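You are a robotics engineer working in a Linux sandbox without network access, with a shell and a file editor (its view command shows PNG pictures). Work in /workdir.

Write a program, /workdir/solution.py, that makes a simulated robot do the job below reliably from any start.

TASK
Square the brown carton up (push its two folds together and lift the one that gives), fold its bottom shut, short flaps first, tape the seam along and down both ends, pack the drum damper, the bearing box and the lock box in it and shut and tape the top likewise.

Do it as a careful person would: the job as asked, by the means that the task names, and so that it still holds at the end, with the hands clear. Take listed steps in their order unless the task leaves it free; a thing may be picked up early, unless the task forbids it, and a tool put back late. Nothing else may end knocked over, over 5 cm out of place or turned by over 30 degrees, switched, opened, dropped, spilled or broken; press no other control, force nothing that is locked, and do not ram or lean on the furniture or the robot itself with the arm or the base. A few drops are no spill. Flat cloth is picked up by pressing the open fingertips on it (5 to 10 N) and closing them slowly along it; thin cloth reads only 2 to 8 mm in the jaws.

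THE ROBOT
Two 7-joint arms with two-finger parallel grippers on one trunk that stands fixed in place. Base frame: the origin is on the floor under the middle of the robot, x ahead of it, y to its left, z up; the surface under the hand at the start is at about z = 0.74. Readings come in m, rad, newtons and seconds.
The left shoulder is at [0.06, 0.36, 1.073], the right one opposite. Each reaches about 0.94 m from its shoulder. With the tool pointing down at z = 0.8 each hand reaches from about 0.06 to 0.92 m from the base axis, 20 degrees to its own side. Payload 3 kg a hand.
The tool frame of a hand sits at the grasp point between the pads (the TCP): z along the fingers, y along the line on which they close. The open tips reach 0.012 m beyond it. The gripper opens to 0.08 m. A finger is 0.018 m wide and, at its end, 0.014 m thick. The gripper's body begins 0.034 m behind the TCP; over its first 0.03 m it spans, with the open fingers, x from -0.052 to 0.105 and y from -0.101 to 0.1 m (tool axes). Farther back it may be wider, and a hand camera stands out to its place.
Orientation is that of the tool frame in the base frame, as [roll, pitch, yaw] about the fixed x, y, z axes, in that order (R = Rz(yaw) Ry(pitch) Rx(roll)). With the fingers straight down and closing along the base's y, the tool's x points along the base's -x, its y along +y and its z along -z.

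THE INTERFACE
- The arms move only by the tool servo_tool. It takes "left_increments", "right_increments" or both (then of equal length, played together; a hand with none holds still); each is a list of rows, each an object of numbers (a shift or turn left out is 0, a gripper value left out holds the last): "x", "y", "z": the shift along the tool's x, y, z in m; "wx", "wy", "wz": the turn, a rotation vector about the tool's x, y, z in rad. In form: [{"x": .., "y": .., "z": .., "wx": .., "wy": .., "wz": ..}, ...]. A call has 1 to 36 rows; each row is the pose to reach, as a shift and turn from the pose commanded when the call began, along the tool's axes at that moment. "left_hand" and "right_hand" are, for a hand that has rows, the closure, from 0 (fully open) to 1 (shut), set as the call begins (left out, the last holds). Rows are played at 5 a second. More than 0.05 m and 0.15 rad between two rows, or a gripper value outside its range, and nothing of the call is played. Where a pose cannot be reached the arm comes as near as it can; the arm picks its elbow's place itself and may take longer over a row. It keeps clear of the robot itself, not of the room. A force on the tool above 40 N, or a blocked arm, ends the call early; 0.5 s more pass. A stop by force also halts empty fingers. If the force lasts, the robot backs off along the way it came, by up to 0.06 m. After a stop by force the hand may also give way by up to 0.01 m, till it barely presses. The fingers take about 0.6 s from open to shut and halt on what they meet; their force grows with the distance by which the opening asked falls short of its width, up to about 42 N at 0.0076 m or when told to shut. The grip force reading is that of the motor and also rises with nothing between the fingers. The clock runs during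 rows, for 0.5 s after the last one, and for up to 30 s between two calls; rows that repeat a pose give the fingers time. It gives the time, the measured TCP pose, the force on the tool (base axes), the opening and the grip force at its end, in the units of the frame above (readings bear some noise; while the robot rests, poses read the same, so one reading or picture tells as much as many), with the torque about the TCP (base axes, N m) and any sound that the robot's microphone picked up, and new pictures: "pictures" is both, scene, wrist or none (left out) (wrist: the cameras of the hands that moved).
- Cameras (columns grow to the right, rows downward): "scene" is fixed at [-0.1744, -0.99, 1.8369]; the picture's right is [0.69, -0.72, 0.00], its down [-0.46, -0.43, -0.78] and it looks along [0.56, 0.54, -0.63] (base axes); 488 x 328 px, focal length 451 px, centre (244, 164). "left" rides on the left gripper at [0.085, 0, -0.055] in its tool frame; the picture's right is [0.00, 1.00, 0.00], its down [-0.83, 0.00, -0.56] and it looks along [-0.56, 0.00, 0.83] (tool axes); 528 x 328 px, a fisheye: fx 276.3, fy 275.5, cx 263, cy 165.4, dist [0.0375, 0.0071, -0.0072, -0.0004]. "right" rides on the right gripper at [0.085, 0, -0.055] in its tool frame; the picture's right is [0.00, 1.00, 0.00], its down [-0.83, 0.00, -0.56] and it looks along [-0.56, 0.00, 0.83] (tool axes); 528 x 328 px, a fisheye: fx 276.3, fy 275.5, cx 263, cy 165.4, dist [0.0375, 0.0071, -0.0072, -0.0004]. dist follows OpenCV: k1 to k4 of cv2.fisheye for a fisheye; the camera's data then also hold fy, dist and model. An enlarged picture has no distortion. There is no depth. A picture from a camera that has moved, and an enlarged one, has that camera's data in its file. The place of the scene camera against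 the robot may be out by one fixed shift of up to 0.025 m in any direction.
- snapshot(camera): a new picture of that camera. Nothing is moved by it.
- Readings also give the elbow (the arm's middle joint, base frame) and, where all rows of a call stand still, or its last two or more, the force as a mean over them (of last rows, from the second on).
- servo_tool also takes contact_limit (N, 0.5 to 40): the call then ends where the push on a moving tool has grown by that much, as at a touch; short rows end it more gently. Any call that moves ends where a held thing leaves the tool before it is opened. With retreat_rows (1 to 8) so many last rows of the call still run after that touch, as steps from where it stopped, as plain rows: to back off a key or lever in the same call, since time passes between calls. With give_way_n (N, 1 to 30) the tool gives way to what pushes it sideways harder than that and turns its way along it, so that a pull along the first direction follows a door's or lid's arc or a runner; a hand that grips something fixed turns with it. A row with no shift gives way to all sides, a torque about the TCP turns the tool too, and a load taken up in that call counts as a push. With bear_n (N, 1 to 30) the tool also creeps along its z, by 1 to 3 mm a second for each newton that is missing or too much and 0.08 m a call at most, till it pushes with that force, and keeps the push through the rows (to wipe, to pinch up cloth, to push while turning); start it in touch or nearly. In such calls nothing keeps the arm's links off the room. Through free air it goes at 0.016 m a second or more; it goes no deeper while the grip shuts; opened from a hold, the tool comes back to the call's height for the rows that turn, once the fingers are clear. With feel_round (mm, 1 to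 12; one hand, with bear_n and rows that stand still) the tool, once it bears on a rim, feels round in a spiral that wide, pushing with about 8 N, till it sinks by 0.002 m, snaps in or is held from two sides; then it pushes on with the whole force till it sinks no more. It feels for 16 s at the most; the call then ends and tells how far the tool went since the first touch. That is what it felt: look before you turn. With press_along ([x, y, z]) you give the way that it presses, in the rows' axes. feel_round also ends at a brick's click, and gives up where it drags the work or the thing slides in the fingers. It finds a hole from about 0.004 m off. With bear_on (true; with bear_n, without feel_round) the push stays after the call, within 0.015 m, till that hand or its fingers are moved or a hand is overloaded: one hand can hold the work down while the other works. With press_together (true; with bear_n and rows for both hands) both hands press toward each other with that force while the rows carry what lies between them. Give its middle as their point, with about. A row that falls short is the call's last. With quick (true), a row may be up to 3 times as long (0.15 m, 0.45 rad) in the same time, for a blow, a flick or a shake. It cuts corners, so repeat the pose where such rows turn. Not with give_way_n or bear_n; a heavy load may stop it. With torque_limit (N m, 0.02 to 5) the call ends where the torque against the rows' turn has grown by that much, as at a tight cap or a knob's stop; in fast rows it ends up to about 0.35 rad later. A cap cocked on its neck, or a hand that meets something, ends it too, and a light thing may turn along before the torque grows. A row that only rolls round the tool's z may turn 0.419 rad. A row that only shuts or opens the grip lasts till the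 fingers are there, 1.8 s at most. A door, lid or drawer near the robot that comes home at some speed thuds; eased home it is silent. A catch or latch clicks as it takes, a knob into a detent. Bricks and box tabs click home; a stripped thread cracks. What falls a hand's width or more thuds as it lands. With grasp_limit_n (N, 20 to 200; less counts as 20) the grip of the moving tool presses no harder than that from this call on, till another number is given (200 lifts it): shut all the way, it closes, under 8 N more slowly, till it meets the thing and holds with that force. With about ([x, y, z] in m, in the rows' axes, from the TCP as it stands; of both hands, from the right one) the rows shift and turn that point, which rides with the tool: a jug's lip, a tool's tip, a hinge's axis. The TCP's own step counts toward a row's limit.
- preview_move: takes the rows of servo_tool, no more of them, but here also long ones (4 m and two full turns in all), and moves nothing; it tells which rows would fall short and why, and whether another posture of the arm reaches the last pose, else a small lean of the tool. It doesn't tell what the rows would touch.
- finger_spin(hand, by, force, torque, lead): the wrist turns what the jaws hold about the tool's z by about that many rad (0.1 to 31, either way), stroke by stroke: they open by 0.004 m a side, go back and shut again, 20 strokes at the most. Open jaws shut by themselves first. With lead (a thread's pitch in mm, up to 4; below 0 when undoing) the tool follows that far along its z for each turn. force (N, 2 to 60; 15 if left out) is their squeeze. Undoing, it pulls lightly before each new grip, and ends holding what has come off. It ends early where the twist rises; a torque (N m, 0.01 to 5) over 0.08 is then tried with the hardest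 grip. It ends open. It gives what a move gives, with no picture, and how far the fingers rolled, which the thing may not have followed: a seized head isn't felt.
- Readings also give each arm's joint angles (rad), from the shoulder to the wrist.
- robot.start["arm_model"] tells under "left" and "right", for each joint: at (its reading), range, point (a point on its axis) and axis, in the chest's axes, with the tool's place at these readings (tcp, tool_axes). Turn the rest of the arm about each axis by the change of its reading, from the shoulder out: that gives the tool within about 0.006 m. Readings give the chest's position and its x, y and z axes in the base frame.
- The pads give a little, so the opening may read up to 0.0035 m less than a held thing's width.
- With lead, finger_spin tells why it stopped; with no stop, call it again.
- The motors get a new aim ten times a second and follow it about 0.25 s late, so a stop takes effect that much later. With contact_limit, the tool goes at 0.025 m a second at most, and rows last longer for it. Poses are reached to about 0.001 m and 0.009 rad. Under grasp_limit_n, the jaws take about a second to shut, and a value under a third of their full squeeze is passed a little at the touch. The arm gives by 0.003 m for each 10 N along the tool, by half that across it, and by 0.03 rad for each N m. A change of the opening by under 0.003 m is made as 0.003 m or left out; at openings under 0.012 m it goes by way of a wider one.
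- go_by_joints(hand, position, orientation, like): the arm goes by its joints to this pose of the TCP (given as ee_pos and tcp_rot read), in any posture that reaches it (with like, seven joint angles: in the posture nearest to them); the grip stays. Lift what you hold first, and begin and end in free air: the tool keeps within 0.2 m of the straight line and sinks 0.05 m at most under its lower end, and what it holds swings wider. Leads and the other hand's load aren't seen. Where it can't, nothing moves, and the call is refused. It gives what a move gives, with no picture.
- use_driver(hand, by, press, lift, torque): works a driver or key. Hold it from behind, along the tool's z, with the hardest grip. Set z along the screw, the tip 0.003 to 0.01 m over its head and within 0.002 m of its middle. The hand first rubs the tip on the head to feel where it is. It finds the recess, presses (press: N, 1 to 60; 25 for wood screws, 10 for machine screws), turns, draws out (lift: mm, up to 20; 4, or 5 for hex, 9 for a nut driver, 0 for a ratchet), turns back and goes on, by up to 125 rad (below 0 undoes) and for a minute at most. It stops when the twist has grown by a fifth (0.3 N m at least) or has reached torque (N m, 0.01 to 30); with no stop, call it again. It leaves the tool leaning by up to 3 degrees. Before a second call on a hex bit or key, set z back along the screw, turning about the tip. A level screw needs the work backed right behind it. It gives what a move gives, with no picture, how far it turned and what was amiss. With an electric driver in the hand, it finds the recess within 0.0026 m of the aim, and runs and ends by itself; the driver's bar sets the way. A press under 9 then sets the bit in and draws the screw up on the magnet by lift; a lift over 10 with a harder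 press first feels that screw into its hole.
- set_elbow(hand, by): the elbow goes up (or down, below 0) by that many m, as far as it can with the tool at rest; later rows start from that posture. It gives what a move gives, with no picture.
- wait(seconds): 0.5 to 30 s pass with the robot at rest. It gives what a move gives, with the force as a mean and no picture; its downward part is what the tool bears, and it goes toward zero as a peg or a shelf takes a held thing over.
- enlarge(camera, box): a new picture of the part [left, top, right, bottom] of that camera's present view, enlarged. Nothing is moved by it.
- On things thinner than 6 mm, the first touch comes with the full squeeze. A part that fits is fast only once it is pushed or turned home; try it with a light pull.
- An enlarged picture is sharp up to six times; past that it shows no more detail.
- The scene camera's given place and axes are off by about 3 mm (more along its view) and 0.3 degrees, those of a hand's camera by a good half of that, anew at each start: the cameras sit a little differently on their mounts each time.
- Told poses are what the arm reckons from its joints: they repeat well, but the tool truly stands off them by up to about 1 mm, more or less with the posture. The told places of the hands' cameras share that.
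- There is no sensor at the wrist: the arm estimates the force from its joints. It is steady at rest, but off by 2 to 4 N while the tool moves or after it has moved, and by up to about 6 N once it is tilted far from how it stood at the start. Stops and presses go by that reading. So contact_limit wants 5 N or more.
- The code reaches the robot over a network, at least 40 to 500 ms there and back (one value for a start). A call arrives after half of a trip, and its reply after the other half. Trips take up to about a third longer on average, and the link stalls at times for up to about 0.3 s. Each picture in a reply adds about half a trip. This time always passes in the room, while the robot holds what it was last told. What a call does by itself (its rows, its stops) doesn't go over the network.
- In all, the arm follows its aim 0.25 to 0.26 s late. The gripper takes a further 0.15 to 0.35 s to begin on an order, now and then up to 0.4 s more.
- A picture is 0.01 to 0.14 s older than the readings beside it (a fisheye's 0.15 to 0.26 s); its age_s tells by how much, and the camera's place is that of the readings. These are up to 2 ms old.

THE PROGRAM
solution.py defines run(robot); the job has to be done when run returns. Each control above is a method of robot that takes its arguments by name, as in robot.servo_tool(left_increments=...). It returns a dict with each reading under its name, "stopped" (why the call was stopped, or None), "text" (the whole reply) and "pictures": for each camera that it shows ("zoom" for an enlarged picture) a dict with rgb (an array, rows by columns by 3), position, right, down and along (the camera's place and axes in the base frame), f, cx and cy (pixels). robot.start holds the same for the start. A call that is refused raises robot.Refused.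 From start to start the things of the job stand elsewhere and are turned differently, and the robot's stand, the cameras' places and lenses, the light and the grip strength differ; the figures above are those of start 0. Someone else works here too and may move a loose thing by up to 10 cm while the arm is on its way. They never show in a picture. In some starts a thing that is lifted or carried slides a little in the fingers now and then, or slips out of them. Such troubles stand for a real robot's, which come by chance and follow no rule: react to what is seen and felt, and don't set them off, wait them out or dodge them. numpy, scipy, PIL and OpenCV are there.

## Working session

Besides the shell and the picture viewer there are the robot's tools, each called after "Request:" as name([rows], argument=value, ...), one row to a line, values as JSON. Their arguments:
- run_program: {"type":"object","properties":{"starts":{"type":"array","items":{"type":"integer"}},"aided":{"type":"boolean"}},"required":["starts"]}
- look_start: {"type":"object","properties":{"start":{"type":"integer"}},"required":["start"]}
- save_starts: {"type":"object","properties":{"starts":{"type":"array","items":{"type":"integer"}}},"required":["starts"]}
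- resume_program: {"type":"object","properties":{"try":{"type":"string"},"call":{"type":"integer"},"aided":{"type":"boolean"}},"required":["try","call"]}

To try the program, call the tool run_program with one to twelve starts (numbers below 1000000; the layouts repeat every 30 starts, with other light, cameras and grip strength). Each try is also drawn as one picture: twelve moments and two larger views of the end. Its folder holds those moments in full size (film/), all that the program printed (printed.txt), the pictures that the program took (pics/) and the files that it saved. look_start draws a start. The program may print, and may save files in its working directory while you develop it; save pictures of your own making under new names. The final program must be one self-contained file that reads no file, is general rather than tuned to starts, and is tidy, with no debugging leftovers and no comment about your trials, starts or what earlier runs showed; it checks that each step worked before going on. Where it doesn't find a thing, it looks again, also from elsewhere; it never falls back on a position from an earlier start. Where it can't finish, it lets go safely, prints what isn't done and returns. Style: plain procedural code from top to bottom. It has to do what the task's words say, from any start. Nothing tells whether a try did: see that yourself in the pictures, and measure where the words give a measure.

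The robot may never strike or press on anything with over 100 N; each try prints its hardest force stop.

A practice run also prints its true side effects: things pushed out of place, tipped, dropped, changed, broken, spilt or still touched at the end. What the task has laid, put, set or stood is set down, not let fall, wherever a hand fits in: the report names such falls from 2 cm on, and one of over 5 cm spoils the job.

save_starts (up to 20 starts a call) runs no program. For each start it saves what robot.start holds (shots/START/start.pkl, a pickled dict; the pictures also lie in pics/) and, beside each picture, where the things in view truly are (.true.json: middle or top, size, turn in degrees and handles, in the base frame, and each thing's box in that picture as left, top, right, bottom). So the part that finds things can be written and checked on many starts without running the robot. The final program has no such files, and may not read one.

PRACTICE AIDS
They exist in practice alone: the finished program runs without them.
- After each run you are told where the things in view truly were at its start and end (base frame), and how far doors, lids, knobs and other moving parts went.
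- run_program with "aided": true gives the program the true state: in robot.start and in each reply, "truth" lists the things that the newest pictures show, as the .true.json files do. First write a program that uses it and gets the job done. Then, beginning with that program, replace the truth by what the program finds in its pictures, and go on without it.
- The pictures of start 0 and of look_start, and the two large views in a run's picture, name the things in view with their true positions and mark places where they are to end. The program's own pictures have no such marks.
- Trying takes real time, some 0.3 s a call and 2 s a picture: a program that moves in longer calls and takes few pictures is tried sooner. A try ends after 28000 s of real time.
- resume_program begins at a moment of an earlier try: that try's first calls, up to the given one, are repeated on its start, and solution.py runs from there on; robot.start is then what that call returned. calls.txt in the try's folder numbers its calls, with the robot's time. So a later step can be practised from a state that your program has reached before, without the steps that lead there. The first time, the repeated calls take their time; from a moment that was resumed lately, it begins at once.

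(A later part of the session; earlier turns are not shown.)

Request:
run_program(starts=[99,100,101,102,103,104,105,106,107,108,109,121], aided=true)

```text
start 99: the program ran to its end; ended at 865 s after 362 calls; force stops 0; side effects: drum damper was let fall 3 cm into its place; bearing box was let fall 3 cm into its place; lock box was let fall 2 cm into its place; picture: runs/072_start99/film.png
truly, at the start (base frame, m): brown carton middle [0.706, -0.126, 0.742], turned -93.0 degrees; drum damper middle [0.781, 0.052, 0.753], turned 9.0 degrees; brown carton inside top [0.661, -0.124, 0.818], turned -93.0 degrees; bearing box middle [0.628, 0.182, 0.752], turned -91.0 degrees; lock box middle [0.726, 0.237, 0.759], turned -10.0 degrees; brown carton back bottom flap middle [0.61, -0.272, 0.751], turned to 0.0 degrees (shut 90.0, open 0.0); brown carton front bottom flap middle [0.617, -0.122, 0.742], turned to 0.0 degrees (shut 90.0, open 0.0); brown carton back wall middle [0.699, -0.276, 0.751], turned to 178.0 degrees (shut 90.0, open 0.0); brown carton left bottom flap middle [0.622, -0.092, 0.748], turned to 0.0 degrees (shut 90.0, open 0.0); brown carton left wall middle [0.707, -0.096, 0.748], turned to 2.0 degrees (shut 90.0, open 0.0); brown carton back top flap middle [0.788, -0.28, 0.751], turned to 0.0 degrees (shut 90.0, open 0.0); brown carton front top flap middle [0.794, -0.13, 0.742], turned to 0.0 degrees (shut 90.0, open 0.0); brown carton left top flap middle [0.792, -0.1, 0.748], turned to 0.0 degrees (shut 90.0, open 0.0)
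truly, at the end (base frame, m): brown carton middle [0.66, -0.002, 0.792], turned 0.0 degrees; brown carton front top flap middle [0.659, -0.04, 0.843], turned to 90.2 degrees (shut 90.0, open 0.0); brown carton back top flap middle [0.661, -0.117, 0.843], turned to 90.0 degrees (shut 90.0, open 0.0); brown carton left top flap middle [0.591, -0.078, 0.839], turned to 89.9 degrees (shut 90.0, open 0.0); brown carton back wall middle [0.661, -0.156, 0.792], turned to 90.7 degrees (shut 90.0, open 0.0); brown carton right top flap middle [0.729, -0.079, 0.839], turned to 89.9 degrees (shut 90.0, open 0.0); brown carton left wall middle [0.553, -0.078, 0.792], turned to 89.3 degrees (shut 90.0, open 0.0); brown carton right wall middle [0.767, -0.079, 0.792], turned to 89.3 degrees (shut 90.0, open 0.0)
truly, parts that move: brown carton back bottom flap turns from 90 (shut) to 0 (open) degrees: 0 at the start, -0.2 to 90.3 on the way, 90 at the end; brown carton front bottom flap turns from 90 (shut) to 0 (open) degrees: 0 at the start, 0 to 90.3 on the way, 90 at the end; brown carton back wall turns from 90 (shut) to 0 (open) degrees: 178 at the start, 45 to 178 on the way, 90.7 at the end; brown carton left bottom flap turns from 90 (shut) to 0 (open) degrees: 0 at the start, 0 to 118.2 on the way, 89.7 at the end; brown carton left wall turns from 90 (shut) to 0 (open) degrees: 2 at the start, 2 to 135 on the way, 89.3 at the end; brown carton back top flap turns from 90 (shut) to 0 (open) degrees: 0 at the start, -131.1 to 90.2 on the way, 90 at the end; brown carton front top flap turns from 90 (shut) to 0 (open) degrees: 0 at the start, -132.5 to 90.3 on the way, 90.2 at the end; brown carton left top flap turns from 90 (shut) to 0 (open) degrees: 0 at the start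, 0 to 90 on the way, 89.9 at the end
The carton is packed and taped at the bottom and the top.

start 100: the program ran to its end; ended at 898 s after 420 calls; force stops 0; side effects: drum damper was let fall 3 cm into its place; bearing box was let fall 3 cm into its place; picture: runs/072_start100/film.png
truly, at the start (base frame, m): brown carton middle [0.722, -0.097, 0.742], turned -112.0 degrees; drum damper middle [0.742, 0.062, 0.753], turned -6.0 degrees; brown carton inside top [0.68, -0.08, 0.818], turned -112.0 degrees; bearing box middle [0.603, 0.097, 0.752], turned -89.0 degrees; lock box middle [0.688, 0.233, 0.759], turned -33.0 degrees; brown carton back bottom flap middle [0.582, -0.201, 0.751], turned to 0.0 degrees (shut 90.0, open 0.0); brown carton right bottom flap middle [0.574, -0.231, 0.744], turned to -0.0 degrees (shut 90.0, open 0.0); brown carton back wall middle [0.664, -0.235, 0.751], turned to 178.0 degrees (shut 90.0, open 0.0); brown carton back top flap middle [0.747, -0.269, 0.751], turned to 0.0 degrees (shut 90.0, open 0.0); brown carton left bottom flap middle [0.655, -0.037, 0.748], turned to 0.0 degrees (shut 90.0, open 0.0); brown carton front bottom flap middle [0.639, -0.063, 0.742], turned to 0.0 degrees (shut 90.0, open 0.0); brown carton left wall middle [0.733, -0.069, 0.748], turned to 2.0 degrees (shut 90.0, open 0.0); brown carton front top flap middle [0.804, -0.131, 0.742], turned to 0.0 degrees (shut 90.0, open 0.0); brown carton left top flap middle [0.812, -0.101, 0.748], turned to 0.0 degrees (shut 90.0, open 0.0)
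truly, at the end (base frame, m): brown carton middle [0.655, -0.002, 0.792], turned -1.0 degrees; brown carton front top flap middle [0.655, -0.04, 0.843], turned to 90.2 degrees (shut 90.0, open 0.0); brown carton back top flap middle [0.66, -0.118, 0.843], turned to 90.0 degrees (shut 90.0, open 0.0); brown carton left top flap middle [0.589, -0.077, 0.839], turned to 89.9 degrees (shut 90.0, open 0.0); brown carton back wall middle [0.66, -0.156, 0.792], turned to 92.5 degrees (shut 90.0, open 0.0); brown carton right top flap middle [0.726, -0.081, 0.839], turned to 89.9 degrees (shut 90.0, open 0.0); brown carton left wall middle [0.551, -0.078, 0.792], turned to 87.5 degrees (shut 90.0, open 0.0); brown carton right wall middle [0.765, -0.08, 0.792], turned to 87.5 degrees (shut 90.0, open 0.0)
truly, parts that move: brown carton back bottom flap turns from 90 (shut) to 0 (open) degrees: 0 at the start, -0.1 to 90.1 on the way, 90 at the end; brown carton right bottom flap turns from 90 (shut) to 0 (open) degrees: -0 at the start, -0 to 119.5 on the way, 89.7 at the end; brown carton back wall turns from 90 (shut) to 0 (open) degrees: 178 at the start, 45 to 178 on the way, 92.5 at the end; brown carton back top flap turns from 90 (shut) to 0 (open) degrees: 0 at the start, -131.1 to 90.3 on the way, 90 at the end; brown carton left bottom flap turns from 90 (shut) to 0 (open) degrees: 0 at the start, 0 to 117.1 on the way, 89.7 at the end; brown carton front bottom flap turns from 90 (shut) to 0 (open) degrees: 0 at the start, 0 to 90.3 on the way, 90 at the end; brown carton left wall turns from 90 (shut) to 0 (open) degrees: 2 at the start, 2 to 135 on the way, 87.5 at the end; brown carton front top flap turns from 90 (shut) to 0 (open) degrees: 0 at the start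, -130.2 to 90.3 on the way, 90.2 at the end
The carton is packed and taped at the bottom and the top.

start 101: the program ran to its end; ended at 898 s after 461 calls; force stops 0; side effects: bearing box was let fall 4 cm into its place; picture: runs/072_start101/film.png
truly, at the start (base frame, m): brown carton middle [0.717, -0.159, 0.742], turned -111.0 degrees; drum damper middle [0.785, 0.017, 0.753], turned -6.0 degrees; brown carton inside top [0.675, -0.143, 0.818], turned -111.0 degrees; bearing box middle [0.704, 0.188, 0.752], turned -74.0 degrees; lock box middle [0.861, 0.111, 0.759], turned -16.0 degrees; brown carton back bottom flap middle [0.581, -0.268, 0.751], turned to 0.0 degrees (shut 90.0, open 0.0); brown carton back wall middle [0.664, -0.299, 0.751], turned to 178.0 degrees (shut 90.0, open 0.0); brown carton front bottom flap middle [0.634, -0.128, 0.742], turned to 0.0 degrees (shut 90.0, open 0.0); brown carton left bottom flap middle [0.648, -0.101, 0.748], turned to 0.0 degrees (shut 90.0, open 0.0); brown carton back top flap middle [0.747, -0.331, 0.751], turned to 0.0 degrees (shut 90.0, open 0.0); brown carton left wall middle [0.728, -0.131, 0.748], turned to 2.0 degrees (shut 90.0, open 0.0); brown carton front top flap middle [0.8, -0.19, 0.742], turned to 0.0 degrees (shut 90.0, open 0.0); brown carton left top flap middle [0.807, -0.161, 0.748], turned to 0.0 degrees (shut 90.0, open 0.0)
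truly, at the end (base frame, m): brown carton middle [0.657, 0.017, 0.792], turned -3.0 degrees; brown carton back top flap middle [0.658, -0.098, 0.843], turned to 90.0 degrees (shut 90.0, open 0.0); brown carton front top flap middle [0.655, -0.021, 0.843], turned to 90.2 degrees (shut 90.0, open 0.0); brown carton left top flap middle [0.588, -0.055, 0.839], turned to 89.9 degrees (shut 90.0, open 0.0); brown carton back wall middle [0.656, -0.137, 0.792], turned to 92.5 degrees (shut 90.0, open 0.0); brown carton right top flap middle [0.725, -0.065, 0.839], turned to 89.9 degrees (shut 90.0, open 0.0); brown carton left wall middle [0.55, -0.055, 0.792], turned to 87.5 degrees (shut 90.0, open 0.0); brown carton right wall middle [0.763, -0.065, 0.792], turned to 87.5 degrees (shut 90.0, open 0.0)
truly, parts that move: brown carton back bottom flap turns from 90 (shut) to 0 (open) degrees: 0 at the start, -0.1 to 90.2 on the way, 90 at the end; brown carton back wall turns from 90 (shut) to 0 (open) degrees: 178 at the start, 45 to 178 on the way, 92.5 at the end; brown carton front bottom flap turns from 90 (shut) to 0 (open) degrees: 0 at the start, 0 to 90.3 on the way, 90 at the end; brown carton left bottom flap turns from 90 (shut) to 0 (open) degrees: 0 at the start, 0 to 119.1 on the way, 89.7 at the end; brown carton back top flap turns from 90 (shut) to 0 (open) degrees: 0 at the start, -130.9 to 90.2 on the way, 90 at the end; brown carton left wall turns from 90 (shut) to 0 (open) degrees: 2 at the start, 2 to 135 on the way, 87.5 at the end; brown carton front top flap turns from 90 (shut) to 0 (open) degrees: 0 at the start, -132.4 to 90.3 on the way, 90.2 at the end; brown carton left top flap turns from 90 (shut) to 0 (open) degrees: 0 at the start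, 0 to 90 on the way, 89.9 at the end
Taping the bottom anew: the blade did not cut the tape.
The carton is packed and taped at the bottom and the top.

start 102: the program ran to its end; ended at 462 s after 206 calls; force stops 0; side effects: none; picture: runs/072_start102/film.png
truly, at the start (base frame, m): brown carton middle [0.734, -0.173, 0.742], turned -83.0 degrees; drum damper middle [0.674, 0.031, 0.753], turned 7.0 degrees; brown carton inside top [0.69, -0.178, 0.818], turned -83.0 degrees; bearing box middle [0.631, 0.163, 0.752], turned -90.0 degrees; lock box middle [0.899, 0.088, 0.759], turned -24.0 degrees; brown carton back bottom flap middle [0.663, -0.332, 0.751], turned to 0.0 degrees (shut 90.0, open 0.0); brown carton front bottom flap middle [0.646, -0.183, 0.742], turned to 0.0 degrees (shut 90.0, open 0.0); brown carton left bottom flap middle [0.646, -0.153, 0.748], turned to 0.0 degrees (shut 90.0, open 0.0); brown carton back wall middle [0.751, -0.322, 0.751], turned to 178.0 degrees (shut 90.0, open 0.0); brown carton right wall middle [0.755, -0.352, 0.744], turned to 2.0 degrees (shut 90.0, open 0.0); brown carton left wall middle [0.731, -0.143, 0.748], turned to 2.0 degrees (shut 90.0, open 0.0); brown carton back top flap middle [0.84, -0.312, 0.751], turned to 0.0 degrees (shut 90.0, open 0.0); brown carton front top flap middle [0.822, -0.163, 0.742], turned to 0.0 degrees (shut 90.0, open 0.0); brown carton left top flap middle [0.815, -0.133, 0.748], turned to 0.0 degrees (shut 90.0, open 0.0); red tape gun middle [0.773, -0.562, 0.769], turned -6.0 degrees
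truly, at the end (base frame, m): brown carton middle [0.672, -0.008, 0.866], turned -168.0 degrees; drum damper middle [0.722, 0.31, 0.753], turned 0.0 degrees; brown carton inside top [0.688, -0.083, 0.911], turned -168.0 degrees; bearing box middle [0.721, 0.4, 0.752], turned -90.0 degrees; lock box middle [0.781, 0.221, 0.759], turned 0.0 degrees; brown carton left bottom flap middle [0.755, -0.069, 0.913], turned to 89.8 degrees (shut 90.0, open 0.0); brown carton left wall middle [0.793, -0.061, 0.866], turned to 89.8 degrees (shut 90.0, open 0.0); brown carton back bottom flap middle [0.696, -0.121, 0.917], turned to 89.5 degrees (shut 90.0, open 0.0); brown carton front bottom flap middle [0.68, -0.046, 0.917], turned to 90.2 degrees (shut 90.0, open 0.0); brown carton back wall middle [0.704, -0.159, 0.866], turned to 90.2 degrees (shut 90.0, open 0.0); brown carton right bottom flap middle [0.621, -0.098, 0.913], turned to 89.8 degrees (shut 90.0, open 0.0); brown carton left top flap middle [0.793, -0.061, 0.782], turned to 0.0 degrees (shut 90.0, open 0.0); brown carton right wall middle [0.584, -0.106, 0.866], turned to 89.8 degrees (shut 90.0, open 0.0); brown carton back top flap middle [0.704, -0.158, 0.778], turned to 1.4 degrees (shut 90.0, open 0.0); brown carton front top flap middle [0.672, -0.008, 0.778], turned to -0.2 degrees (shut 90.0, open 0.0); leaflet middle [1.007, -0.221, 0.873], turned -80.0 degrees
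truly, parts that move: brown carton back bottom flap turns from 90 (shut) to 0 (open) degrees: 0 at the start, -0.1 to 90 on the way, 89.5 at the end; brown carton front bottom flap turns from 90 (shut) to 0 (open) degrees: 0 at the start, 0 to 90.3 on the way, 90.2 at the end; brown carton left bottom flap turns from 90 (shut) to 0 (open) degrees: 0 at the start, 0 to 117.5 on the way, 89.8 at the end; brown carton back wall turns from 90 (shut) to 0 (open) degrees: 178 at the start, 45 to 178 on the way, 90.2 at the end; brown carton right wall turns from 90 (shut) to 0 (open) degrees: 2 at the start, 2 to 135 on the way, 89.8 at the end; brown carton left wall turns from 90 (shut) to 0 (open) degrees: 2 at the start, 2 to 135 on the way, 89.8 at the end; brown carton back top flap turns from 90 (shut) to 0 (open) degrees: 0 at the start, 0 to 6 on the way, 1.4 at the end; brown carton front top flap turns from 90 (shut) to 0 (open) degrees: 0 at the start, -0.4 to 2.6 on the way, -0.2 at the end
Stopped: a hand was held up (it fell short). Not done: taping the bottom; turning the carton upright; spreading the top flaps; packing the drum damper; packing the bearing box; packing the lock box; folding the top shut; taping the top.

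start 103: the program ran to its end; ended at 971 s after 439 calls; force stops 0; side effects: bearing box was let fall 3 cm into its place; picture: runs/072_start103/film.png
truly, at the start (base frame, m): brown carton middle [0.744, -0.111, 0.742], turned -96.0 degrees; drum damper middle [0.643, 0.063, 0.753], turned -1.0 degrees; brown carton inside top [0.7, -0.106, 0.818], turned -96.0 degrees; bearing box middle [0.621, 0.185, 0.752], turned -97.0 degrees; lock box middle [0.759, 0.219, 0.759], turned 8.0 degrees; brown carton back bottom flap middle [0.639, -0.25, 0.751], turned to 0.0 degrees (shut 90.0, open 0.0); brown carton right bottom flap middle [0.64, -0.28, 0.744], turned to -0.0 degrees (shut 90.0, open 0.0); brown carton back wall middle [0.728, -0.26, 0.751], turned to 178.0 degrees (shut 90.0, open 0.0); brown carton right wall middle [0.724, -0.29, 0.744], turned to 2.0 degrees (shut 90.0, open 0.0); brown carton front bottom flap middle [0.656, -0.101, 0.742], turned to 0.0 degrees (shut 90.0, open 0.0); brown carton left bottom flap middle [0.663, -0.071, 0.748], turned to 0.0 degrees (shut 90.0, open 0.0); brown carton left wall middle [0.747, -0.081, 0.748], turned to 2.0 degrees (shut 90.0, open 0.0); brown carton back top flap middle [0.816, -0.269, 0.751], turned to 0.0 degrees (shut 90.0, open 0.0); brown carton right top flap middle [0.809, -0.299, 0.744], turned to -0.0 degrees (shut 90.0, open 0.0)
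truly, at the end (base frame, m): brown carton middle [0.664, -0.007, 0.792], turned -2.0 degrees; brown carton back top flap middle [0.667, -0.122, 0.843], turned to 90.1 degrees (shut 90.0, open 0.0); brown carton front top flap middle [0.663, -0.045, 0.843], turned to 90.2 degrees (shut 90.0, open 0.0); brown carton left top flap middle [0.597, -0.08, 0.839], turned to 89.9 degrees (shut 90.0, open 0.0); brown carton back wall middle [0.666, -0.16, 0.792], turned to 92.5 degrees (shut 90.0, open 0.0); brown carton right top flap middle [0.734, -0.087, 0.839], turned to 89.9 degrees (shut 90.0, open 0.0); brown carton left wall middle [0.558, -0.08, 0.792], turned to 87.5 degrees (shut 90.0, open 0.0); brown carton right wall middle [0.772, -0.087, 0.792], turned to 87.5 degrees (shut 90.0, open 0.0)
truly, parts that move: brown carton back bottom flap turns from 90 (shut) to 0 (open) degrees: 0 at the start, -0.1 to 90.2 on the way, 90 at the end; brown carton right bottom flap turns from 90 (shut) to 0 (open) degrees: -0 at the start, -0 to 118.5 on the way, 89.7 at the end; brown carton back wall turns from 90 (shut) to 0 (open) degrees: 178 at the start, 45 to 178 on the way, 92.5 at the end; brown carton right wall turns from 90 (shut) to 0 (open) degrees: 2 at the start, 2 to 135 on the way, 87.5 at the end; brown carton front bottom flap turns from 90 (shut) to 0 (open) degrees: 0 at the start, 0 to 90.3 on the way, 90 at the end; brown carton left bottom flap turns from 90 (shut) to 0 (open) degrees: 0 at the start, 0 to 119.2 on the way, 89.7 at the end; brown carton left wall turns from 90 (shut) to 0 (open) degrees: 2 at the start, 2 to 135 on the way, 87.5 at the end; brown carton back top flap turns from 90 (shut) to 0 (open) degrees: 0 at the start, -130.4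 to 90.3 on the way, 90.1 at the end
Taping the bottom anew: the strip broke on the way.
The carton is packed and taped at the bottom and the top.

start 104: the program ran to its end; ended at 939 s after 445 calls; force stops 0; side effects: none; picture: runs/072_start104/film.png
truly, at the start (base frame, m): brown carton middle [0.676, -0.137, 0.742], turned -78.0 degrees; drum damper middle [0.716, 0.013, 0.753], turned -2.0 degrees; brown carton inside top [0.633, -0.146, 0.818], turned -78.0 degrees; bearing box middle [0.657, 0.199, 0.752], turned -57.0 degrees; lock box middle [0.818, 0.191, 0.759], turned -10.0 degrees; brown carton back bottom flap middle [0.621, -0.302, 0.751], turned to 0.0 degrees (shut 90.0, open 0.0); brown carton right bottom flap middle [0.631, -0.331, 0.744], turned to -0.0 degrees (shut 90.0, open 0.0); brown carton back wall middle [0.708, -0.283, 0.751], turned to 178.0 degrees (shut 90.0, open 0.0); brown carton front bottom flap middle [0.589, -0.155, 0.742], turned to 0.0 degrees (shut 90.0, open 0.0); brown carton left bottom flap middle [0.587, -0.125, 0.748], turned to 0.0 degrees (shut 90.0, open 0.0); brown carton back top flap middle [0.795, -0.264, 0.751], turned to 0.0 degrees (shut 90.0, open 0.0); brown carton left wall middle [0.67, -0.107, 0.748], turned to 2.0 degrees (shut 90.0, open 0.0); brown carton front top flap middle [0.763, -0.118, 0.742], turned to 0.0 degrees (shut 90.0, open 0.0); brown carton left top flap middle [0.753, -0.089, 0.748], turned to 0.0 degrees (shut 90.0, open 0.0); red tape gun middle [0.797, -0.553, 0.769], turned 8.0 degrees
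truly, at the end (base frame, m): brown carton middle [0.658, -0.002, 0.792], turned -4.0 degrees; brown carton back top flap middle [0.657, -0.118, 0.843], turned to 89.9 degrees (shut 90.0, open 0.0); brown carton front top flap middle [0.656, -0.04, 0.843], turned to 90.2 degrees (shut 90.0, open 0.0); brown carton left top flap middle [0.588, -0.073, 0.839], turned to 89.9 degrees (shut 90.0, open 0.0); brown carton back wall middle [0.655, -0.156, 0.792], turned to 92.5 degrees (shut 90.0, open 0.0); brown carton right top flap middle [0.725, -0.085, 0.839], turned to 89.9 degrees (shut 90.0, open 0.0); brown carton left wall middle [0.55, -0.073, 0.792], turned to 87.5 degrees (shut 90.0, open 0.0); brown carton right wall middle [0.763, -0.086, 0.792], turned to 87.5 degrees (shut 90.0, open 0.0)
truly, parts that move: brown carton back bottom flap turns from 90 (shut) to 0 (open) degrees: 0 at the start, -0.1 to 90.3 on the way, 90 at the end; brown carton right bottom flap turns from 90 (shut) to 0 (open) degrees: -0 at the start, -0 to 119.1 on the way, 89.7 at the end; brown carton back wall turns from 90 (shut) to 0 (open) degrees: 178 at the start, 45 to 178 on the way, 92.5 at the end; brown carton front bottom flap turns from 90 (shut) to 0 (open) degrees: 0 at the start, 0 to 90.3 on the way, 90 at the end; brown carton left bottom flap turns from 90 (shut) to 0 (open) degrees: 0 at the start, 0 to 116.4 on the way, 89.7 at the end; brown carton back top flap turns from 90 (shut) to 0 (open) degrees: 0 at the start, -131.3 to 90.3 on the way, 89.9 at the end; brown carton left wall turns from 90 (shut) to 0 (open) degrees: 2 at the start, 2 to 135 on the way, 87.5 at the end; brown carton front top flap turns from 90 (shut) to 0 (open) degrees: 0 at the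 start, -128.4 to 90.3 on the way, 90.2 at the end
Taping the bottom anew: the blade did not cut the tape.
The carton is packed and taped at the bottom and the top.

start 105: the program ran to its end; ended at 900 s after 364 calls; force stops 0; side effects: drum damper was let fall 3 cm into its place; bearing box was let fall 4 cm into its place; picture: runs/072_start105/film.png
truly, at the start (base frame, m): drum damper middle [0.674, 0.041, 0.753], turned 9.0 degrees; brown carton inside top [0.731, -0.138, 0.818], turned -126.0 degrees; bearing box middle [0.613, 0.206, 0.752], turned -109.0 degrees; lock box middle [0.718, 0.207, 0.759], turned 1.0 degrees; brown carton back bottom flap middle [0.607, -0.233, 0.751], turned to 0.0 degrees (shut 90.0, open 0.0); brown carton right bottom flap middle [0.592, -0.259, 0.744], turned to -0.0 degrees (shut 90.0, open 0.0); brown carton back wall middle [0.679, -0.285, 0.751], turned to 178.0 degrees (shut 90.0, open 0.0); brown carton left bottom flap middle [0.716, -0.09, 0.748], turned to 0.0 degrees (shut 90.0, open 0.0); brown carton back top flap middle [0.751, -0.337, 0.751], turned to 0.0 degrees (shut 90.0, open 0.0); brown carton front bottom flap middle [0.695, -0.112, 0.742], turned to 0.0 degrees (shut 90.0, open 0.0); brown carton left wall middle [0.785, -0.14, 0.748], turned to 2.0 degrees (shut 90.0, open 0.0); brown carton front top flap middle [0.839, -0.216, 0.742], turned to 0.0 degrees (shut 90.0, open 0.0); brown carton left top flap middle [0.854, -0.19, 0.748], turned to 0.0 degrees (shut 90.0, open 0.0)
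truly, at the end (base frame, m): brown carton middle [0.662, -0.003, 0.792], turned -1.0 degrees; brown carton front top flap middle [0.661, -0.041, 0.843], turned to 90.1 degrees (shut 90.0, open 0.0); brown carton back top flap middle [0.663, -0.118, 0.843], turned to 90.0 degrees (shut 90.0, open 0.0); brown carton left top flap middle [0.593, -0.077, 0.839], turned to 89.8 degrees (shut 90.0, open 0.0); brown carton back wall middle [0.662, -0.156, 0.792], turned to 91.6 degrees (shut 90.0, open 0.0); brown carton right top flap middle [0.73, -0.082, 0.839], turned to 89.8 degrees (shut 90.0, open 0.0); brown carton left wall middle [0.555, -0.077, 0.792], turned to 88.4 degrees (shut 90.0, open 0.0); brown carton right wall middle [0.769, -0.082, 0.792], turned to 88.4 degrees (shut 90.0, open 0.0)
truly, parts that move: brown carton back bottom flap turns from 90 (shut) to 0 (open) degrees: 0 at the start, 0 to 90.3 on the way, 90 at the end; brown carton right bottom flap turns from 90 (shut) to 0 (open) degrees: -0 at the start, -0 to 118.3 on the way, 89.7 at the end; brown carton back wall turns from 90 (shut) to 0 (open) degrees: 178 at the start, 45.2 to 178 on the way, 91.6 at the end; brown carton left bottom flap turns from 90 (shut) to 0 (open) degrees: 0 at the start, 0 to 118.6 on the way, 89.7 at the end; brown carton back top flap turns from 90 (shut) to 0 (open) degrees: 0 at the start, -129.9 to 90.3 on the way, 90 at the end; brown carton front bottom flap turns from 90 (shut) to 0 (open) degrees: 0 at the start, 0 to 90.3 on the way, 90 at the end; brown carton left wall turns from 90 (shut) to 0 (open) degrees: 2 at the start, 2 to 134.8 on the way, 88.4 at the end; brown carton front top flap turns from 90 (shut) to 0 (open) degrees: 0 at the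 start, -132.1 to 90.3 on the way, 90.1 at the end
The carton is packed and taped at the bottom and the top.

start 106: the program ran to its end; ended at 786 s after 394 calls; force stops 0; side effects: drum damper was let fall 3 cm into its place; bearing box was let fall 4 cm into its place; picture: runs/072_start106/film.png
truly, at the start (base frame, m): brown carton middle [0.654, -0.086, 0.742], turned -76.0 degrees; drum damper middle [0.75, 0.08, 0.753], turned 11.0 degrees; brown carton inside top [0.61, -0.097, 0.818], turned -76.0 degrees; bearing box middle [0.649, 0.2, 0.752], turned -95.0 degrees; lock box middle [0.752, 0.232, 0.759], turned -30.0 degrees; brown carton back bottom flap middle [0.603, -0.253, 0.751], turned to 0.0 degrees (shut 90.0, open 0.0); brown carton front bottom flap middle [0.567, -0.107, 0.742], turned to 0.0 degrees (shut 90.0, open 0.0); brown carton left bottom flap middle [0.564, -0.077, 0.748], turned to 0.0 degrees (shut 90.0, open 0.0); brown carton back wall middle [0.69, -0.232, 0.751], turned to 178.0 degrees (shut 90.0, open 0.0); brown carton left wall middle [0.646, -0.057, 0.748], turned to 2.0 degrees (shut 90.0, open 0.0); brown carton back top flap middle [0.776, -0.21, 0.751], turned to 0.0 degrees (shut 90.0, open 0.0); brown carton left top flap middle [0.729, -0.036, 0.748], turned to 0.0 degrees (shut 90.0, open 0.0); brown carton front top flap middle [0.74, -0.065, 0.742], turned to 0.0 degrees (shut 90.0, open 0.0)
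truly, at the end (base frame, m): brown carton middle [0.659, -0.005, 0.792], turned 0.0 degrees; brown carton back top flap middle [0.663, -0.121, 0.843], turned to 89.9 degrees (shut 90.0, open 0.0); brown carton front top flap middle [0.66, -0.043, 0.843], turned to 90.1 degrees (shut 90.0, open 0.0); brown carton left top flap middle [0.593, -0.082, 0.839], turned to 89.8 degrees (shut 90.0, open 0.0); brown carton back wall middle [0.663, -0.159, 0.792], turned to 91.1 degrees (shut 90.0, open 0.0); brown carton right top flap middle [0.73, -0.082, 0.839], turned to 89.8 degrees (shut 90.0, open 0.0); brown carton left wall middle [0.554, -0.083, 0.792], turned to 88.9 degrees (shut 90.0, open 0.0)
truly, parts that move: brown carton back bottom flap turns from 90 (shut) to 0 (open) degrees: 0 at the start, -0.1 to 90 on the way, 90 at the end; brown carton front bottom flap turns from 90 (shut) to 0 (open) degrees: 0 at the start, 0 to 90.3 on the way, 90 at the end; brown carton left bottom flap turns from 90 (shut) to 0 (open) degrees: 0 at the start, 0 to 117.7 on the way, 89.7 at the end; brown carton back wall turns from 90 (shut) to 0 (open) degrees: 178 at the start, 45 to 178 on the way, 91.1 at the end; brown carton left wall turns from 90 (shut) to 0 (open) degrees: 2 at the start, 2 to 135 on the way, 88.9 at the end; brown carton back top flap turns from 90 (shut) to 0 (open) degrees: 0 at the start, -133.5 to 90.1 on the way, 89.9 at the end; brown carton left top flap turns from 90 (shut) to 0 (open) degrees: 0 at the start, 0 to 90 on the way, 89.8 at the end; brown carton front top flap turns from 90 (shut) to 0 (open) degrees: 0 at the start, -127.7 to 90.3 on the way, 90.1 at the end
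The carton is packed and taped at the bottom and the top.

start 107: the program ran to its end; ended at 924 s after 468 calls; force stops 0; side effects: drum damper was let fall 3 cm into its place; bearing box was let fall 4 cm into its place; lock box was let fall 2 cm into its place; picture: runs/072_start107/film.png
truly, at the start (base frame, m): brown carton middle [0.719, -0.174, 0.742], turned -78.0 degrees; drum damper middle [0.754, 0.09, 0.753], turned 17.0 degrees; brown carton inside top [0.675, -0.184, 0.818], turned -78.0 degrees; bearing box middle [0.707, 0.2, 0.752], turned -97.0 degrees; lock box middle [0.886, 0.179, 0.759], turned -8.0 degrees; brown carton back bottom flap middle [0.664, -0.34, 0.751], turned to 0.0 degrees (shut 90.0, open 0.0); brown carton right bottom flap middle [0.674, -0.368, 0.744], turned to -0.0 degrees (shut 90.0, open 0.0); brown carton front bottom flap middle [0.632, -0.193, 0.742], turned to 0.0 degrees (shut 90.0, open 0.0); brown carton back wall middle [0.751, -0.321, 0.751], turned to 178.0 degrees (shut 90.0, open 0.0); brown carton left bottom flap middle [0.629, -0.163, 0.748], turned to 0.0 degrees (shut 90.0, open 0.0); brown carton right wall middle [0.757, -0.35, 0.744], turned to 2.0 degrees (shut 90.0, open 0.0); brown carton left wall middle [0.712, -0.145, 0.748], turned to 2.0 degrees (shut 90.0, open 0.0); brown carton back top flap middle [0.838, -0.302, 0.751], turned to 0.0 degrees (shut 90.0, open 0.0); red tape gun middle [0.735, -0.541, 0.769], turned 3.0 degrees; brown carton front top flap middle [0.806, -0.155, 0.742], turned to 0.0 degrees (shut 90.0, open 0.0); brown carton left top flap middle [0.795, -0.127, 0.748], turned to 0.0 degrees (shut 90.0, open 0.0)
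truly, at the end (base frame, m): brown carton middle [0.612, 0.011, 0.792], turned 14.0 degrees; drum damper middle [0.648, -0.1, 0.761], turned 2.0 degrees; brown carton inside top [0.63, -0.064, 0.748], turned 14.0 degrees; bearing box middle [0.694, -0.035, 0.759], turned 103.0 degrees; lock box middle [0.613, -0.06, 0.765], turned -179.0 degrees; brown carton front top flap middle [0.617, -0.011, 0.874], turned to 36.5 degrees (shut 90.0, open 0.0); brown carton back top flap middle [0.648, -0.114, 0.874], turned to 36.8 degrees (shut 90.0, open 0.0); brown carton left top flap middle [0.566, -0.078, 0.84], turned to 88.3 degrees (shut 90.0, open 0.0); brown carton left wall middle [0.529, -0.088, 0.792], turned to 87.6 degrees (shut 90.0, open 0.0); brown carton right top flap middle [0.7, -0.048, 0.84], turned to 88.3 degrees (shut 90.0, open 0.0); brown carton back wall middle [0.654, -0.137, 0.792], turned to 92.4 degrees (shut 90.0, open 0.0); brown carton left bottom flap middle [0.566, -0.078, 0.745], turned to 89.7 degrees (shut 90.0, open 0.0); red tape gun middle [0.737, -0.543, 0.769], turned 3.0 degrees; brown carton front bottom flap middle [0.621, -0.026, 0.742], turned to 90.0 degrees (shut 90.0, open 0.0); brown carton back bottom flap middle [0.645, -0.1, 0.742], turned to 90.0 degrees (shut 90.0, open 0.0); brown carton right wall middle [0.737, -0.038, 0.792], turned to 87.6 degrees (shut 90.0, open 0.0)
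truly, parts that move: brown carton back bottom flap turns from 90 (shut) to 0 (open) degrees: 0 at the start, 0 to 90.3 on the way, 90 at the end; brown carton right bottom flap turns from 90 (shut) to 0 (open) degrees: -0 at the start, -0 to 116.7 on the way, 89.7 at the end; brown carton front bottom flap turns from 90 (shut) to 0 (open) degrees: 0 at the start, 0 to 90.3 on the way, 90 at the end; brown carton back wall turns from 90 (shut) to 0 (open) degrees: 178 at the start, 45 to 178 on the way, 92.4 at the end; brown carton left bottom flap turns from 90 (shut) to 0 (open) degrees: 0 at the start, 0 to 118.3 on the way, 89.7 at the end; brown carton right wall turns from 90 (shut) to 0 (open) degrees: 2 at the start, 2 to 135 on the way, 87.6 at the end; brown carton left wall turns from 90 (shut) to 0 (open) degrees: 2 at the start, 2 to 135 on the way, 87.6 at the end; brown carton back top flap turns from 90 (shut) to 0 (open) degrees: 0 at the start, -130.6 to 90 on the way, 36.8 at the end
Stopped: the tape does not hold the top shut. Not done: taping the top.

start 108: the program ran to its end; ended at 816 s after 374 calls; force stops 0; side effects: drum damper was let fall 2 cm into its place; bearing box was let fall 4 cm into its place; lock box was let fall 2 cm into its place; picture: runs/072_start108/film.png
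truly, at the start (base frame, m): brown carton middle [0.71, -0.168, 0.742], turned -97.0 degrees; drum damper middle [0.752, 0.07, 0.753], turned -37.0 degrees; brown carton inside top [0.666, -0.162, 0.818], turned -97.0 degrees; bearing box middle [0.597, 0.061, 0.752], turned -100.0 degrees; lock box middle [0.749, 0.206, 0.759], turned -23.0 degrees; brown carton back bottom flap middle [0.602, -0.305, 0.751], turned to 0.0 degrees (shut 90.0, open 0.0); brown carton back wall middle [0.69, -0.316, 0.751], turned to 178.0 degrees (shut 90.0, open 0.0); brown carton front bottom flap middle [0.622, -0.156, 0.742], turned to 0.0 degrees (shut 90.0, open 0.0); brown carton left bottom flap middle [0.63, -0.127, 0.748], turned to 0.0 degrees (shut 90.0, open 0.0); brown carton back top flap middle [0.778, -0.328, 0.751], turned to 0.0 degrees (shut 90.0, open 0.0); brown carton left wall middle [0.714, -0.138, 0.748], turned to 2.0 degrees (shut 90.0, open 0.0); red tape gun middle [0.752, -0.552, 0.769], turned 27.0 degrees; brown carton front top flap middle [0.798, -0.179, 0.742], turned to 0.0 degrees (shut 90.0, open 0.0); brown carton left top flap middle [0.798, -0.149, 0.748], turned to 0.0 degrees (shut 90.0, open 0.0)
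truly, at the end (base frame, m): brown carton middle [0.66, -0.005, 0.792], turned -3.0 degrees; brown carton back top flap middle [0.66, -0.121, 0.843], turned to 89.9 degrees (shut 90.0, open 0.0); brown carton front top flap middle [0.658, -0.044, 0.843], turned to 90.2 degrees (shut 90.0, open 0.0); brown carton left top flap middle [0.59, -0.078, 0.839], turned to 89.9 degrees (shut 90.0, open 0.0); brown carton back wall middle [0.658, -0.159, 0.792], turned to 92.2 degrees (shut 90.0, open 0.0); brown carton right top flap middle [0.727, -0.087, 0.839], turned to 89.9 degrees (shut 90.0, open 0.0); brown carton left wall middle [0.552, -0.077, 0.792], turned to 87.8 degrees (shut 90.0, open 0.0); brown carton right wall middle [0.766, -0.088, 0.792], turned to 87.8 degrees (shut 90.0, open 0.0)
truly, parts that move: brown carton back bottom flap turns from 90 (shut) to 0 (open) degrees: 0 at the start, -0.1 to 90 on the way, 90 at the end; brown carton back wall turns from 90 (shut) to 0 (open) degrees: 178 at the start, 45 to 178 on the way, 92.2 at the end; brown carton front bottom flap turns from 90 (shut) to 0 (open) degrees: 0 at the start, 0 to 90.3 on the way, 90 at the end; brown carton left bottom flap turns from 90 (shut) to 0 (open) degrees: 0 at the start, 0 to 117.1 on the way, 89.7 at the end; brown carton back top flap turns from 90 (shut) to 0 (open) degrees: 0 at the start, -132.1 to 90.2 on the way, 89.9 at the end; brown carton left wall turns from 90 (shut) to 0 (open) degrees: 2 at the start, 2 to 135 on the way, 87.8 at the end; brown carton front top flap turns from 90 (shut) to 0 (open) degrees: 0 at the start, -130.9 to 90.3 on the way, 90.2 at the end; brown carton left top flap turns from 90 (shut) to 0 (open) degrees: 0 at the start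, 0 to 90 on the way, 89.9 at the end
The carton is packed and taped at the bottom and the top.

start 109: the program ran to its end; ended at 543 s after 278 calls; force stops 0; side effects: none; picture: runs/072_start109/film.png
truly, at the start (base frame, m): brown carton middle [0.653, -0.235, 0.742], turned -64.0 degrees; drum damper middle [0.67, -0.067, 0.753], turned 6.0 degrees; brown carton inside top [0.612, -0.254, 0.818], turned -64.0 degrees; bearing box middle [0.657, 0.088, 0.752], turned -50.0 degrees; lock box middle [0.87, -0.051, 0.759], turned -1.0 degrees; brown carton back bottom flap middle [0.638, -0.408, 0.751], turned to 0.0 degrees (shut 90.0, open 0.0); brown carton front bottom flap middle [0.573, -0.273, 0.742], turned to 0.0 degrees (shut 90.0, open 0.0); brown carton left bottom flap middle [0.563, -0.245, 0.748], turned to 0.0 degrees (shut 90.0, open 0.0); brown carton back wall middle [0.718, -0.369, 0.751], turned to 178.0 degrees (shut 90.0, open 0.0); brown carton left wall middle [0.639, -0.207, 0.748], turned to 2.0 degrees (shut 90.0, open 0.0); brown carton back top flap middle [0.798, -0.33, 0.751], turned to 0.0 degrees (shut 90.0, open 0.0); brown carton front top flap middle [0.732, -0.196, 0.742], turned to 0.0 degrees (shut 90.0, open 0.0); brown carton left top flap middle [0.716, -0.17, 0.748], turned to 0.0 degrees (shut 90.0, open 0.0); red tape gun middle [0.843, -0.613, 0.769], turned 2.0 degrees
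truly, at the end (base frame, m): brown carton middle [0.66, -0.009, 0.866], turned -173.0 degrees; drum damper middle [0.721, 0.31, 0.753], turned 0.0 degrees; brown carton inside top [0.67, -0.085, 0.911], turned -173.0 degrees; bearing box middle [0.629, 0.22, 0.752], turned -90.0 degrees; lock box middle [0.781, 0.22, 0.759], turned 1.0 degrees; brown carton right bottom flap middle [0.599, -0.096, 0.913], turned to 89.8 degrees (shut 90.0, open 0.0); brown carton back bottom flap middle [0.669, -0.124, 0.917], turned to 89.9 degrees (shut 90.0, open 0.0); brown carton front bottom flap middle [0.665, -0.047, 0.917], turned to 90.1 degrees (shut 90.0, open 0.0); brown carton right wall middle [0.561, -0.099, 0.866], turned to 87.4 degrees (shut 90.0, open 0.0); brown carton back wall middle [0.674, -0.162, 0.866], turned to 92.6 degrees (shut 90.0, open 0.0); brown carton right top flap middle [0.561, -0.099, 0.782], turned to -0.0 degrees (shut 90.0, open 0.0); brown carton back top flap middle [0.674, -0.161, 0.778], turned to 1.2 degrees (shut 90.0, open 0.0); brown carton front top flap middle [0.66, -0.009, 0.778], turned to 0.4 degrees (shut 90.0, open 0.0); red tape gun middle [0.874, -0.182, 0.789], turned -98.0 degrees
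truly, parts that move: brown carton back bottom flap turns from 90 (shut) to 0 (open) degrees: 0 at the start, -0.1 to 90.1 on the way, 89.9 at the end; brown carton front bottom flap turns from 90 (shut) to 0 (open) degrees: 0 at the start, 0 to 90.3 on the way, 90.1 at the end; brown carton left bottom flap turns from 90 (shut) to 0 (open) degrees: 0 at the start, 0 to 117.4 on the way, 89.8 at the end; brown carton back wall turns from 90 (shut) to 0 (open) degrees: 178 at the start, 45 to 178 on the way, 92.6 at the end; brown carton left wall turns from 90 (shut) to 0 (open) degrees: 2 at the start, 2 to 135 on the way, 87.4 at the end; brown carton back top flap turns from 90 (shut) to 0 (open) degrees: 0 at the start, 0 to 3.3 on the way, 1.2 at the end; brown carton front top flap turns from 90 (shut) to 0 (open) degrees: 0 at the start, -0.2 to 2.7 on the way, 0.4 at the end; brown carton left top flap turns from 90 (shut) to 0 (open) degrees: 0 at the start, 0 to 0 on the way, 0 at the end
Stopped: the tape gun is not to be seen lying on its side. Not done: taping the bottom; turning the carton upright; spreading the top flaps; packing the drum damper; packing the bearing box; packing the lock box; folding the top shut; taping the top.

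start 121: the program ran to its end; ended at 327 s after 175 calls; force stops 0; side effects: none; picture: runs/072_start121/film.png
truly, at the start (base frame, m): brown carton middle [0.74, -0.182, 0.742], turned -121.0 degrees; drum damper middle [0.715, 0.014, 0.753], turned -8.0 degrees; brown carton inside top [0.702, -0.159, 0.818], turned -121.0 degrees; bearing box middle [0.693, 0.201, 0.752], turned -69.0 degrees; lock box middle [0.84, 0.207, 0.759], turned -35.0 degrees; brown carton back bottom flap middle [0.587, -0.265, 0.751], turned to 0.0 degrees (shut 90.0, open 0.0); brown carton right bottom flap middle [0.575, -0.293, 0.744], turned to -0.0 degrees (shut 90.0, open 0.0); brown carton back wall middle [0.663, -0.311, 0.751], turned to 178.0 degrees (shut 90.0, open 0.0); brown carton front bottom flap middle [0.664, -0.137, 0.742], turned to 0.0 degrees (shut 90.0, open 0.0); brown carton left bottom flap middle [0.683, -0.113, 0.748], turned to 0.0 degrees (shut 90.0, open 0.0); brown carton back top flap middle [0.74, -0.356, 0.751], turned to 0.0 degrees (shut 90.0, open 0.0); brown carton left wall middle [0.756, -0.156, 0.748], turned to 2.0 degrees (shut 90.0, open 0.0); brown carton front top flap middle [0.816, -0.228, 0.742], turned to 0.0 degrees (shut 90.0, open 0.0); brown carton left top flap middle [0.828, -0.2, 0.748], turned to 0.0 degrees (shut 90.0, open 0.0); red tape gun middle [0.752, -0.517, 0.769], turned -8.0 degrees
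truly, at the end (base frame, m): brown carton middle [0.644, -0.007, 0.866], turned -179.0 degrees; drum damper middle [0.723, 0.311, 0.753], turned 0.0 degrees; brown carton inside top [0.645, -0.083, 0.911], turned -179.0 degrees; bearing box middle [0.692, 0.22, 0.752], turned -91.0 degrees; lock box middle [0.719, 0.401, 0.759], turned -178.0 degrees; brown carton right bottom flap middle [0.576, -0.085, 0.915], turned to 87.5 degrees (shut 90.0, open 0.0); brown carton front bottom flap middle [0.644, -0.037, 0.94], turned to 52.4 degrees (shut 90.0, open 0.0); brown carton back bottom flap middle [0.645, -0.13, 0.94], turned to 52.4 degrees (shut 90.0, open 0.0); brown carton right wall middle [0.538, -0.085, 0.866], turned to 89.4 degrees (shut 90.0, open 0.0); brown carton left bottom flap middle [0.713, -0.082, 0.915], turned to 87.5 degrees (shut 90.0, open 0.0); brown carton back wall middle [0.645, -0.16, 0.866], turned to 90.6 degrees (shut 90.0, open 0.0); brown carton left wall middle [0.751, -0.082, 0.866], turned to 89.4 degrees (shut 90.0, open 0.0); brown carton right top flap middle [0.538, -0.085, 0.782], turned to -0.0 degrees (shut 90.0, open 0.0); brown carton front top flap middle [0.644, -0.008, 0.778], turned to 1.5 degrees (shut 90.0, open 0.0); brown carton back top flap middle [0.645, -0.159, 0.778], turned to 1.4 degrees (shut 90.0, open 0.0); brown carton left top flap middle [0.751, -0.082, 0.782], turned to 0.0 degrees (shut 90.0, open 0.0)
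truly, parts that move: brown carton back bottom flap turns from 90 (shut) to 0 (open) degrees: 0 at the start, -0.2 to 90 on the way, 52.4 at the end; brown carton right bottom flap turns from 90 (shut) to 0 (open) degrees: -0 at the start, -0 to 117.8 on the way, 87.5 at the end; brown carton back wall turns from 90 (shut) to 0 (open) degrees: 178 at the start, 45 to 178 on the way, 90.6 at the end; brown carton front bottom flap turns from 90 (shut) to 0 (open) degrees: 0 at the start, 0 to 90 on the way, 52.4 at the end; brown carton left bottom flap turns from 90 (shut) to 0 (open) degrees: 0 at the start, 0 to 118.9 on the way, 87.5 at the end; brown carton back top flap turns from 90 (shut) to 0 (open) degrees: 0 at the start, 0 to 5.6 on the way, 1.4 at the end; brown carton left wall turns from 90 (shut) to 0 (open) degrees: 2 at the start, 2 to 135 on the way, 89.4 at the end; brown carton front top flap turns from 90 (shut) to 0 (open) degrees: 0 at the start, 0 to 2.3 on the way, 1.5 at the end
Stopped: the tape gun is not to be seen lying on its side. Not done: taping the bottom; turning the carton upright; spreading the top flaps; packing the drum damper; packing the bearing box; packing the lock box; folding the top shut; taping the top.
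```

```bash
cd /workdir; for s in 102 107 109 121; do echo "-- $s"; sed -n '/== taping/,$p' runs/072_start$s/seen.txt | grep -v "^   carton\|^   part\|inside" | tail -22 | cut -c1-170; done
```

```text
-- 102
== taping the bottom #121 t276
   gun #125 true [0.773, -0.562] -6 err [-0.7, -0.4] mm -0.4 deg
     ingrip #130 [0.0, 0.0, 1.0] mm grip 43
     ingrip #132 [-1.0, 1.0, 1.0] mm grip 43
     ingrip #136 [-0.0, 1.0, 1.0] mm grip 43
     ingrip #178 [0.0, -1.0, 0.0] mm grip 43
     ingrip #180 [-1.0, 0.0, 1.0] mm grip 43
     ingrip #182 [-1.0, -1.0, -0.0] mm grip 43
   gun #190 true [0.776, -0.562] -6 err [0.2, 1.0] mm 0.5 deg
  ! #203 ['check_tape:1371', 'tape_seam:1397'] ['right hand out of reach, approached as far as the arm can: row 18 (row 18: the arm is stretched; short by 0.013 m and 0.0
  ! #203 short [('right', [0.8304, -0.0531, 1.037], [0.0137, 3.9058])] ['right hand out of reach, approached as far as the arm can: row 18 (row 18: the arm is stretched; 
  ! #204 ['check_tape:1371', 'tape_seam:1397'] ['right hand out of reach, approached as far as the arm can: row 2 (row 2: the arm is stretched; short by 0.004 m and 0.017
  ! #204 short [('right', [0.8304, -0.0531, 1.037], [0.013, 3.4064])] ['right hand out of reach, approached as far as the arm can: row 2 (row 2: the arm is stretched; sho
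  ! #205 ['back_off:253', 'let_go:1409'] ['right hand out of reach, approached as far as the arm can: row 1 (row 1: the arm is stretched; short by 0.023 m and 0.0 rad)']
  ! #205 short [('left', [0.615, 0.1169, 1.1694], [0.0354, 0.481]), ('right', [0.8147, -0.062, 1.1088], [0.0589, 0.2292])] ['right hand out of reach, approached as far as
-- 107
   gun #405 None | ([0.736, -0.543], 3)
  ! #409 ['bring_gun:1271', 'tape_seam:1382'] ['right hand out of reach, approached as far as the arm can: row 26 (row 26: the arm is stretched; short by 0.01 m and 0.07 
     ingrip #410 [2.0, 1.0, 0.0] mm grip 34
  ! #410 short [('right', [0.789, -0.0216, 0.9795], [0.2145, 17.4257])] ['right hand out of reach, approached as far as the arm can: row 26 (row 26: the arm is stretched;
  ! #413 ['withdraw_gun:1289', 'tape_seam:1383'] ['right hand out of reach, approached as far as the arm can: row 1 (row 1: the arm is stretched; short by 0.012 m and 0.0
     ingrip #414 [2.0, 1.0, 0.0] mm grip 34
  ! #414 short [('right', [0.6899, -0.352, 0.805], [0.2432, 100.019])] ['right hand out of reach, approached as far as the arm can: row 1 (row 1: the arm is stretched; sh
   gun #421 None | ([0.736, -0.544], 3)
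   gun #424 None | ([0.736, -0.544], 3)
  ! #428 ['bring_gun:1271', 'tape_seam:1382'] ['right hand out of reach, approached as far as the arm can: row 26 (row 26: the arm is stretched; short by 0.01 m and 0.07 
     ingrip #429 [0.0, 0.0, 1.0] mm grip 35
  ! #429 short [('right', [0.789, -0.0216, 0.9795], [0.213, 17.4733])] ['right hand out of reach, approached as far as the arm can: row 26 (row 26: the arm is stretched; 
  ! #432 ['withdraw_gun:1289', 'tape_seam:1383'] ['right hand out of reach, approached as far as the arm can: row 1 (row 1: the arm is stretched; short by 0.012 m and 0.0
     ingrip #433 [1.0, 0.0, -1.0] mm grip 34
  ! #433 short [('right', [0.6899, -0.352, 0.805], [0.2432, 99.899])] ['right hand out of reach, approached as far as the arm can: row 1 (row 1: the arm is stretched; sho
   gun #440 None | ([0.732, -0.541], 4)
   gun #443 None | ([0.732, -0.542], 4)
  ! #447 ['bring_gun:1271', 'tape_seam:1382'] stopped in row 6 (right hand): the held thing left the tool; the commanded pose is now the measured one
     ingrip #448 [-9.0, -75.0, -36.0] mm grip 26
   gun #453 None | ([0.73, -0.5], 7)
   gun #456 None | ([0.73, -0.5], 7)
   gun #465 None | ([0.735, -0.544], 3)
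-- 109
  ! #224 short [('right', [0.8288, -0.1217, 0.9795], [0.1615, 11.7413])] ['right hand out of reach, approached as far as the arm can: row 29 (row 29: the arm is stretched
  ! #227 ['withdraw_gun:1289', 'tape_seam:1383'] ['right hand out of reach, approached as far as the arm can: row 1 (row 1: the arm is stretched; short by 0.012 m and 0.0
     ingrip #228 [1.0, 1.0, 0.0] mm grip 41
  ! #228 short [('right', [0.6847, -0.3814, 0.805], [0.2475, 105.6232])] ['right hand out of reach, approached as far as the arm can: row 1 (row 1: the arm is stretched; 
  ! #229 ['put_gun_back:1237', 'tape_seam:1384'] ['right hand out of reach, approached as far as the arm can: row 1 (row 1: the arm is stretched; short by 0.017 m and 0.0
  ! #229 short [('right', [0.8018, -0.6297, 0.784], [0.389, 100.1543])] ['right hand out of reach, approached as far as the arm can: row 1 (row 1: the arm is stretched; s
  ! #230 ['put_gun_back:1239', 'tape_seam:1384'] ['right hand out of reach, approached as far as the arm can: row 10 (row 10: the arm is stretched; short by 0.003 m and 0
  ! #230 short [('right', [0.8219, -0.3536, 0.9388], [0.054, 13.8799])] ['right hand out of reach, approached as far as the arm can: row 10 (row 10: the arm is stretched;
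   gun #236 None | None
   gun #239 None | None
   gun #242 None | None
   gun #245 None | None
   gun #248 None | None
   gun #251 None | None
   gun #254 None | None
   gun #257 None | None
   gun #260 None | None
   gun #263 None | None
   gun #266 None | None
   gun #269 None | None
   gun #272 None | None
   gun #275 None | None
-- 121
== taping the bottom #122 t236
   gun #126 None | ([0.749, -0.518], -8)
  ! #130 ['bring_gun:1271', 'tape_seam:1382'] stopped in row 27 (right hand): the held thing left the tool; the commanded pose is now the measured one
     ingrip #131 [161.0, -94.0, -85.0] mm grip 21
   gun #136 None | ([0.756, -0.214], -142)
   gun #139 ([0.755, -0.21], -142) | None
   gun #142 None | ([0.757, -0.214], -141)
   gun #145 ([0.755, -0.21], -142) | None
   gun #148 None | ([0.756, -0.214], -141)
   gun #151 ([0.755, -0.21], -142) | None
   gun #154 None | ([0.758, -0.214], -142)
   gun #157 ([0.755, -0.21], -142) | None
   gun #160 None | ([0.757, -0.215], -142)
   gun #163 ([0.755, -0.21], -142) | None
   gun #166 None | ([0.757, -0.215], -141)
   gun #169 ([0.755, -0.21], -142) | None
   gun #172 None | ([0.757, -0.215], -141)
```

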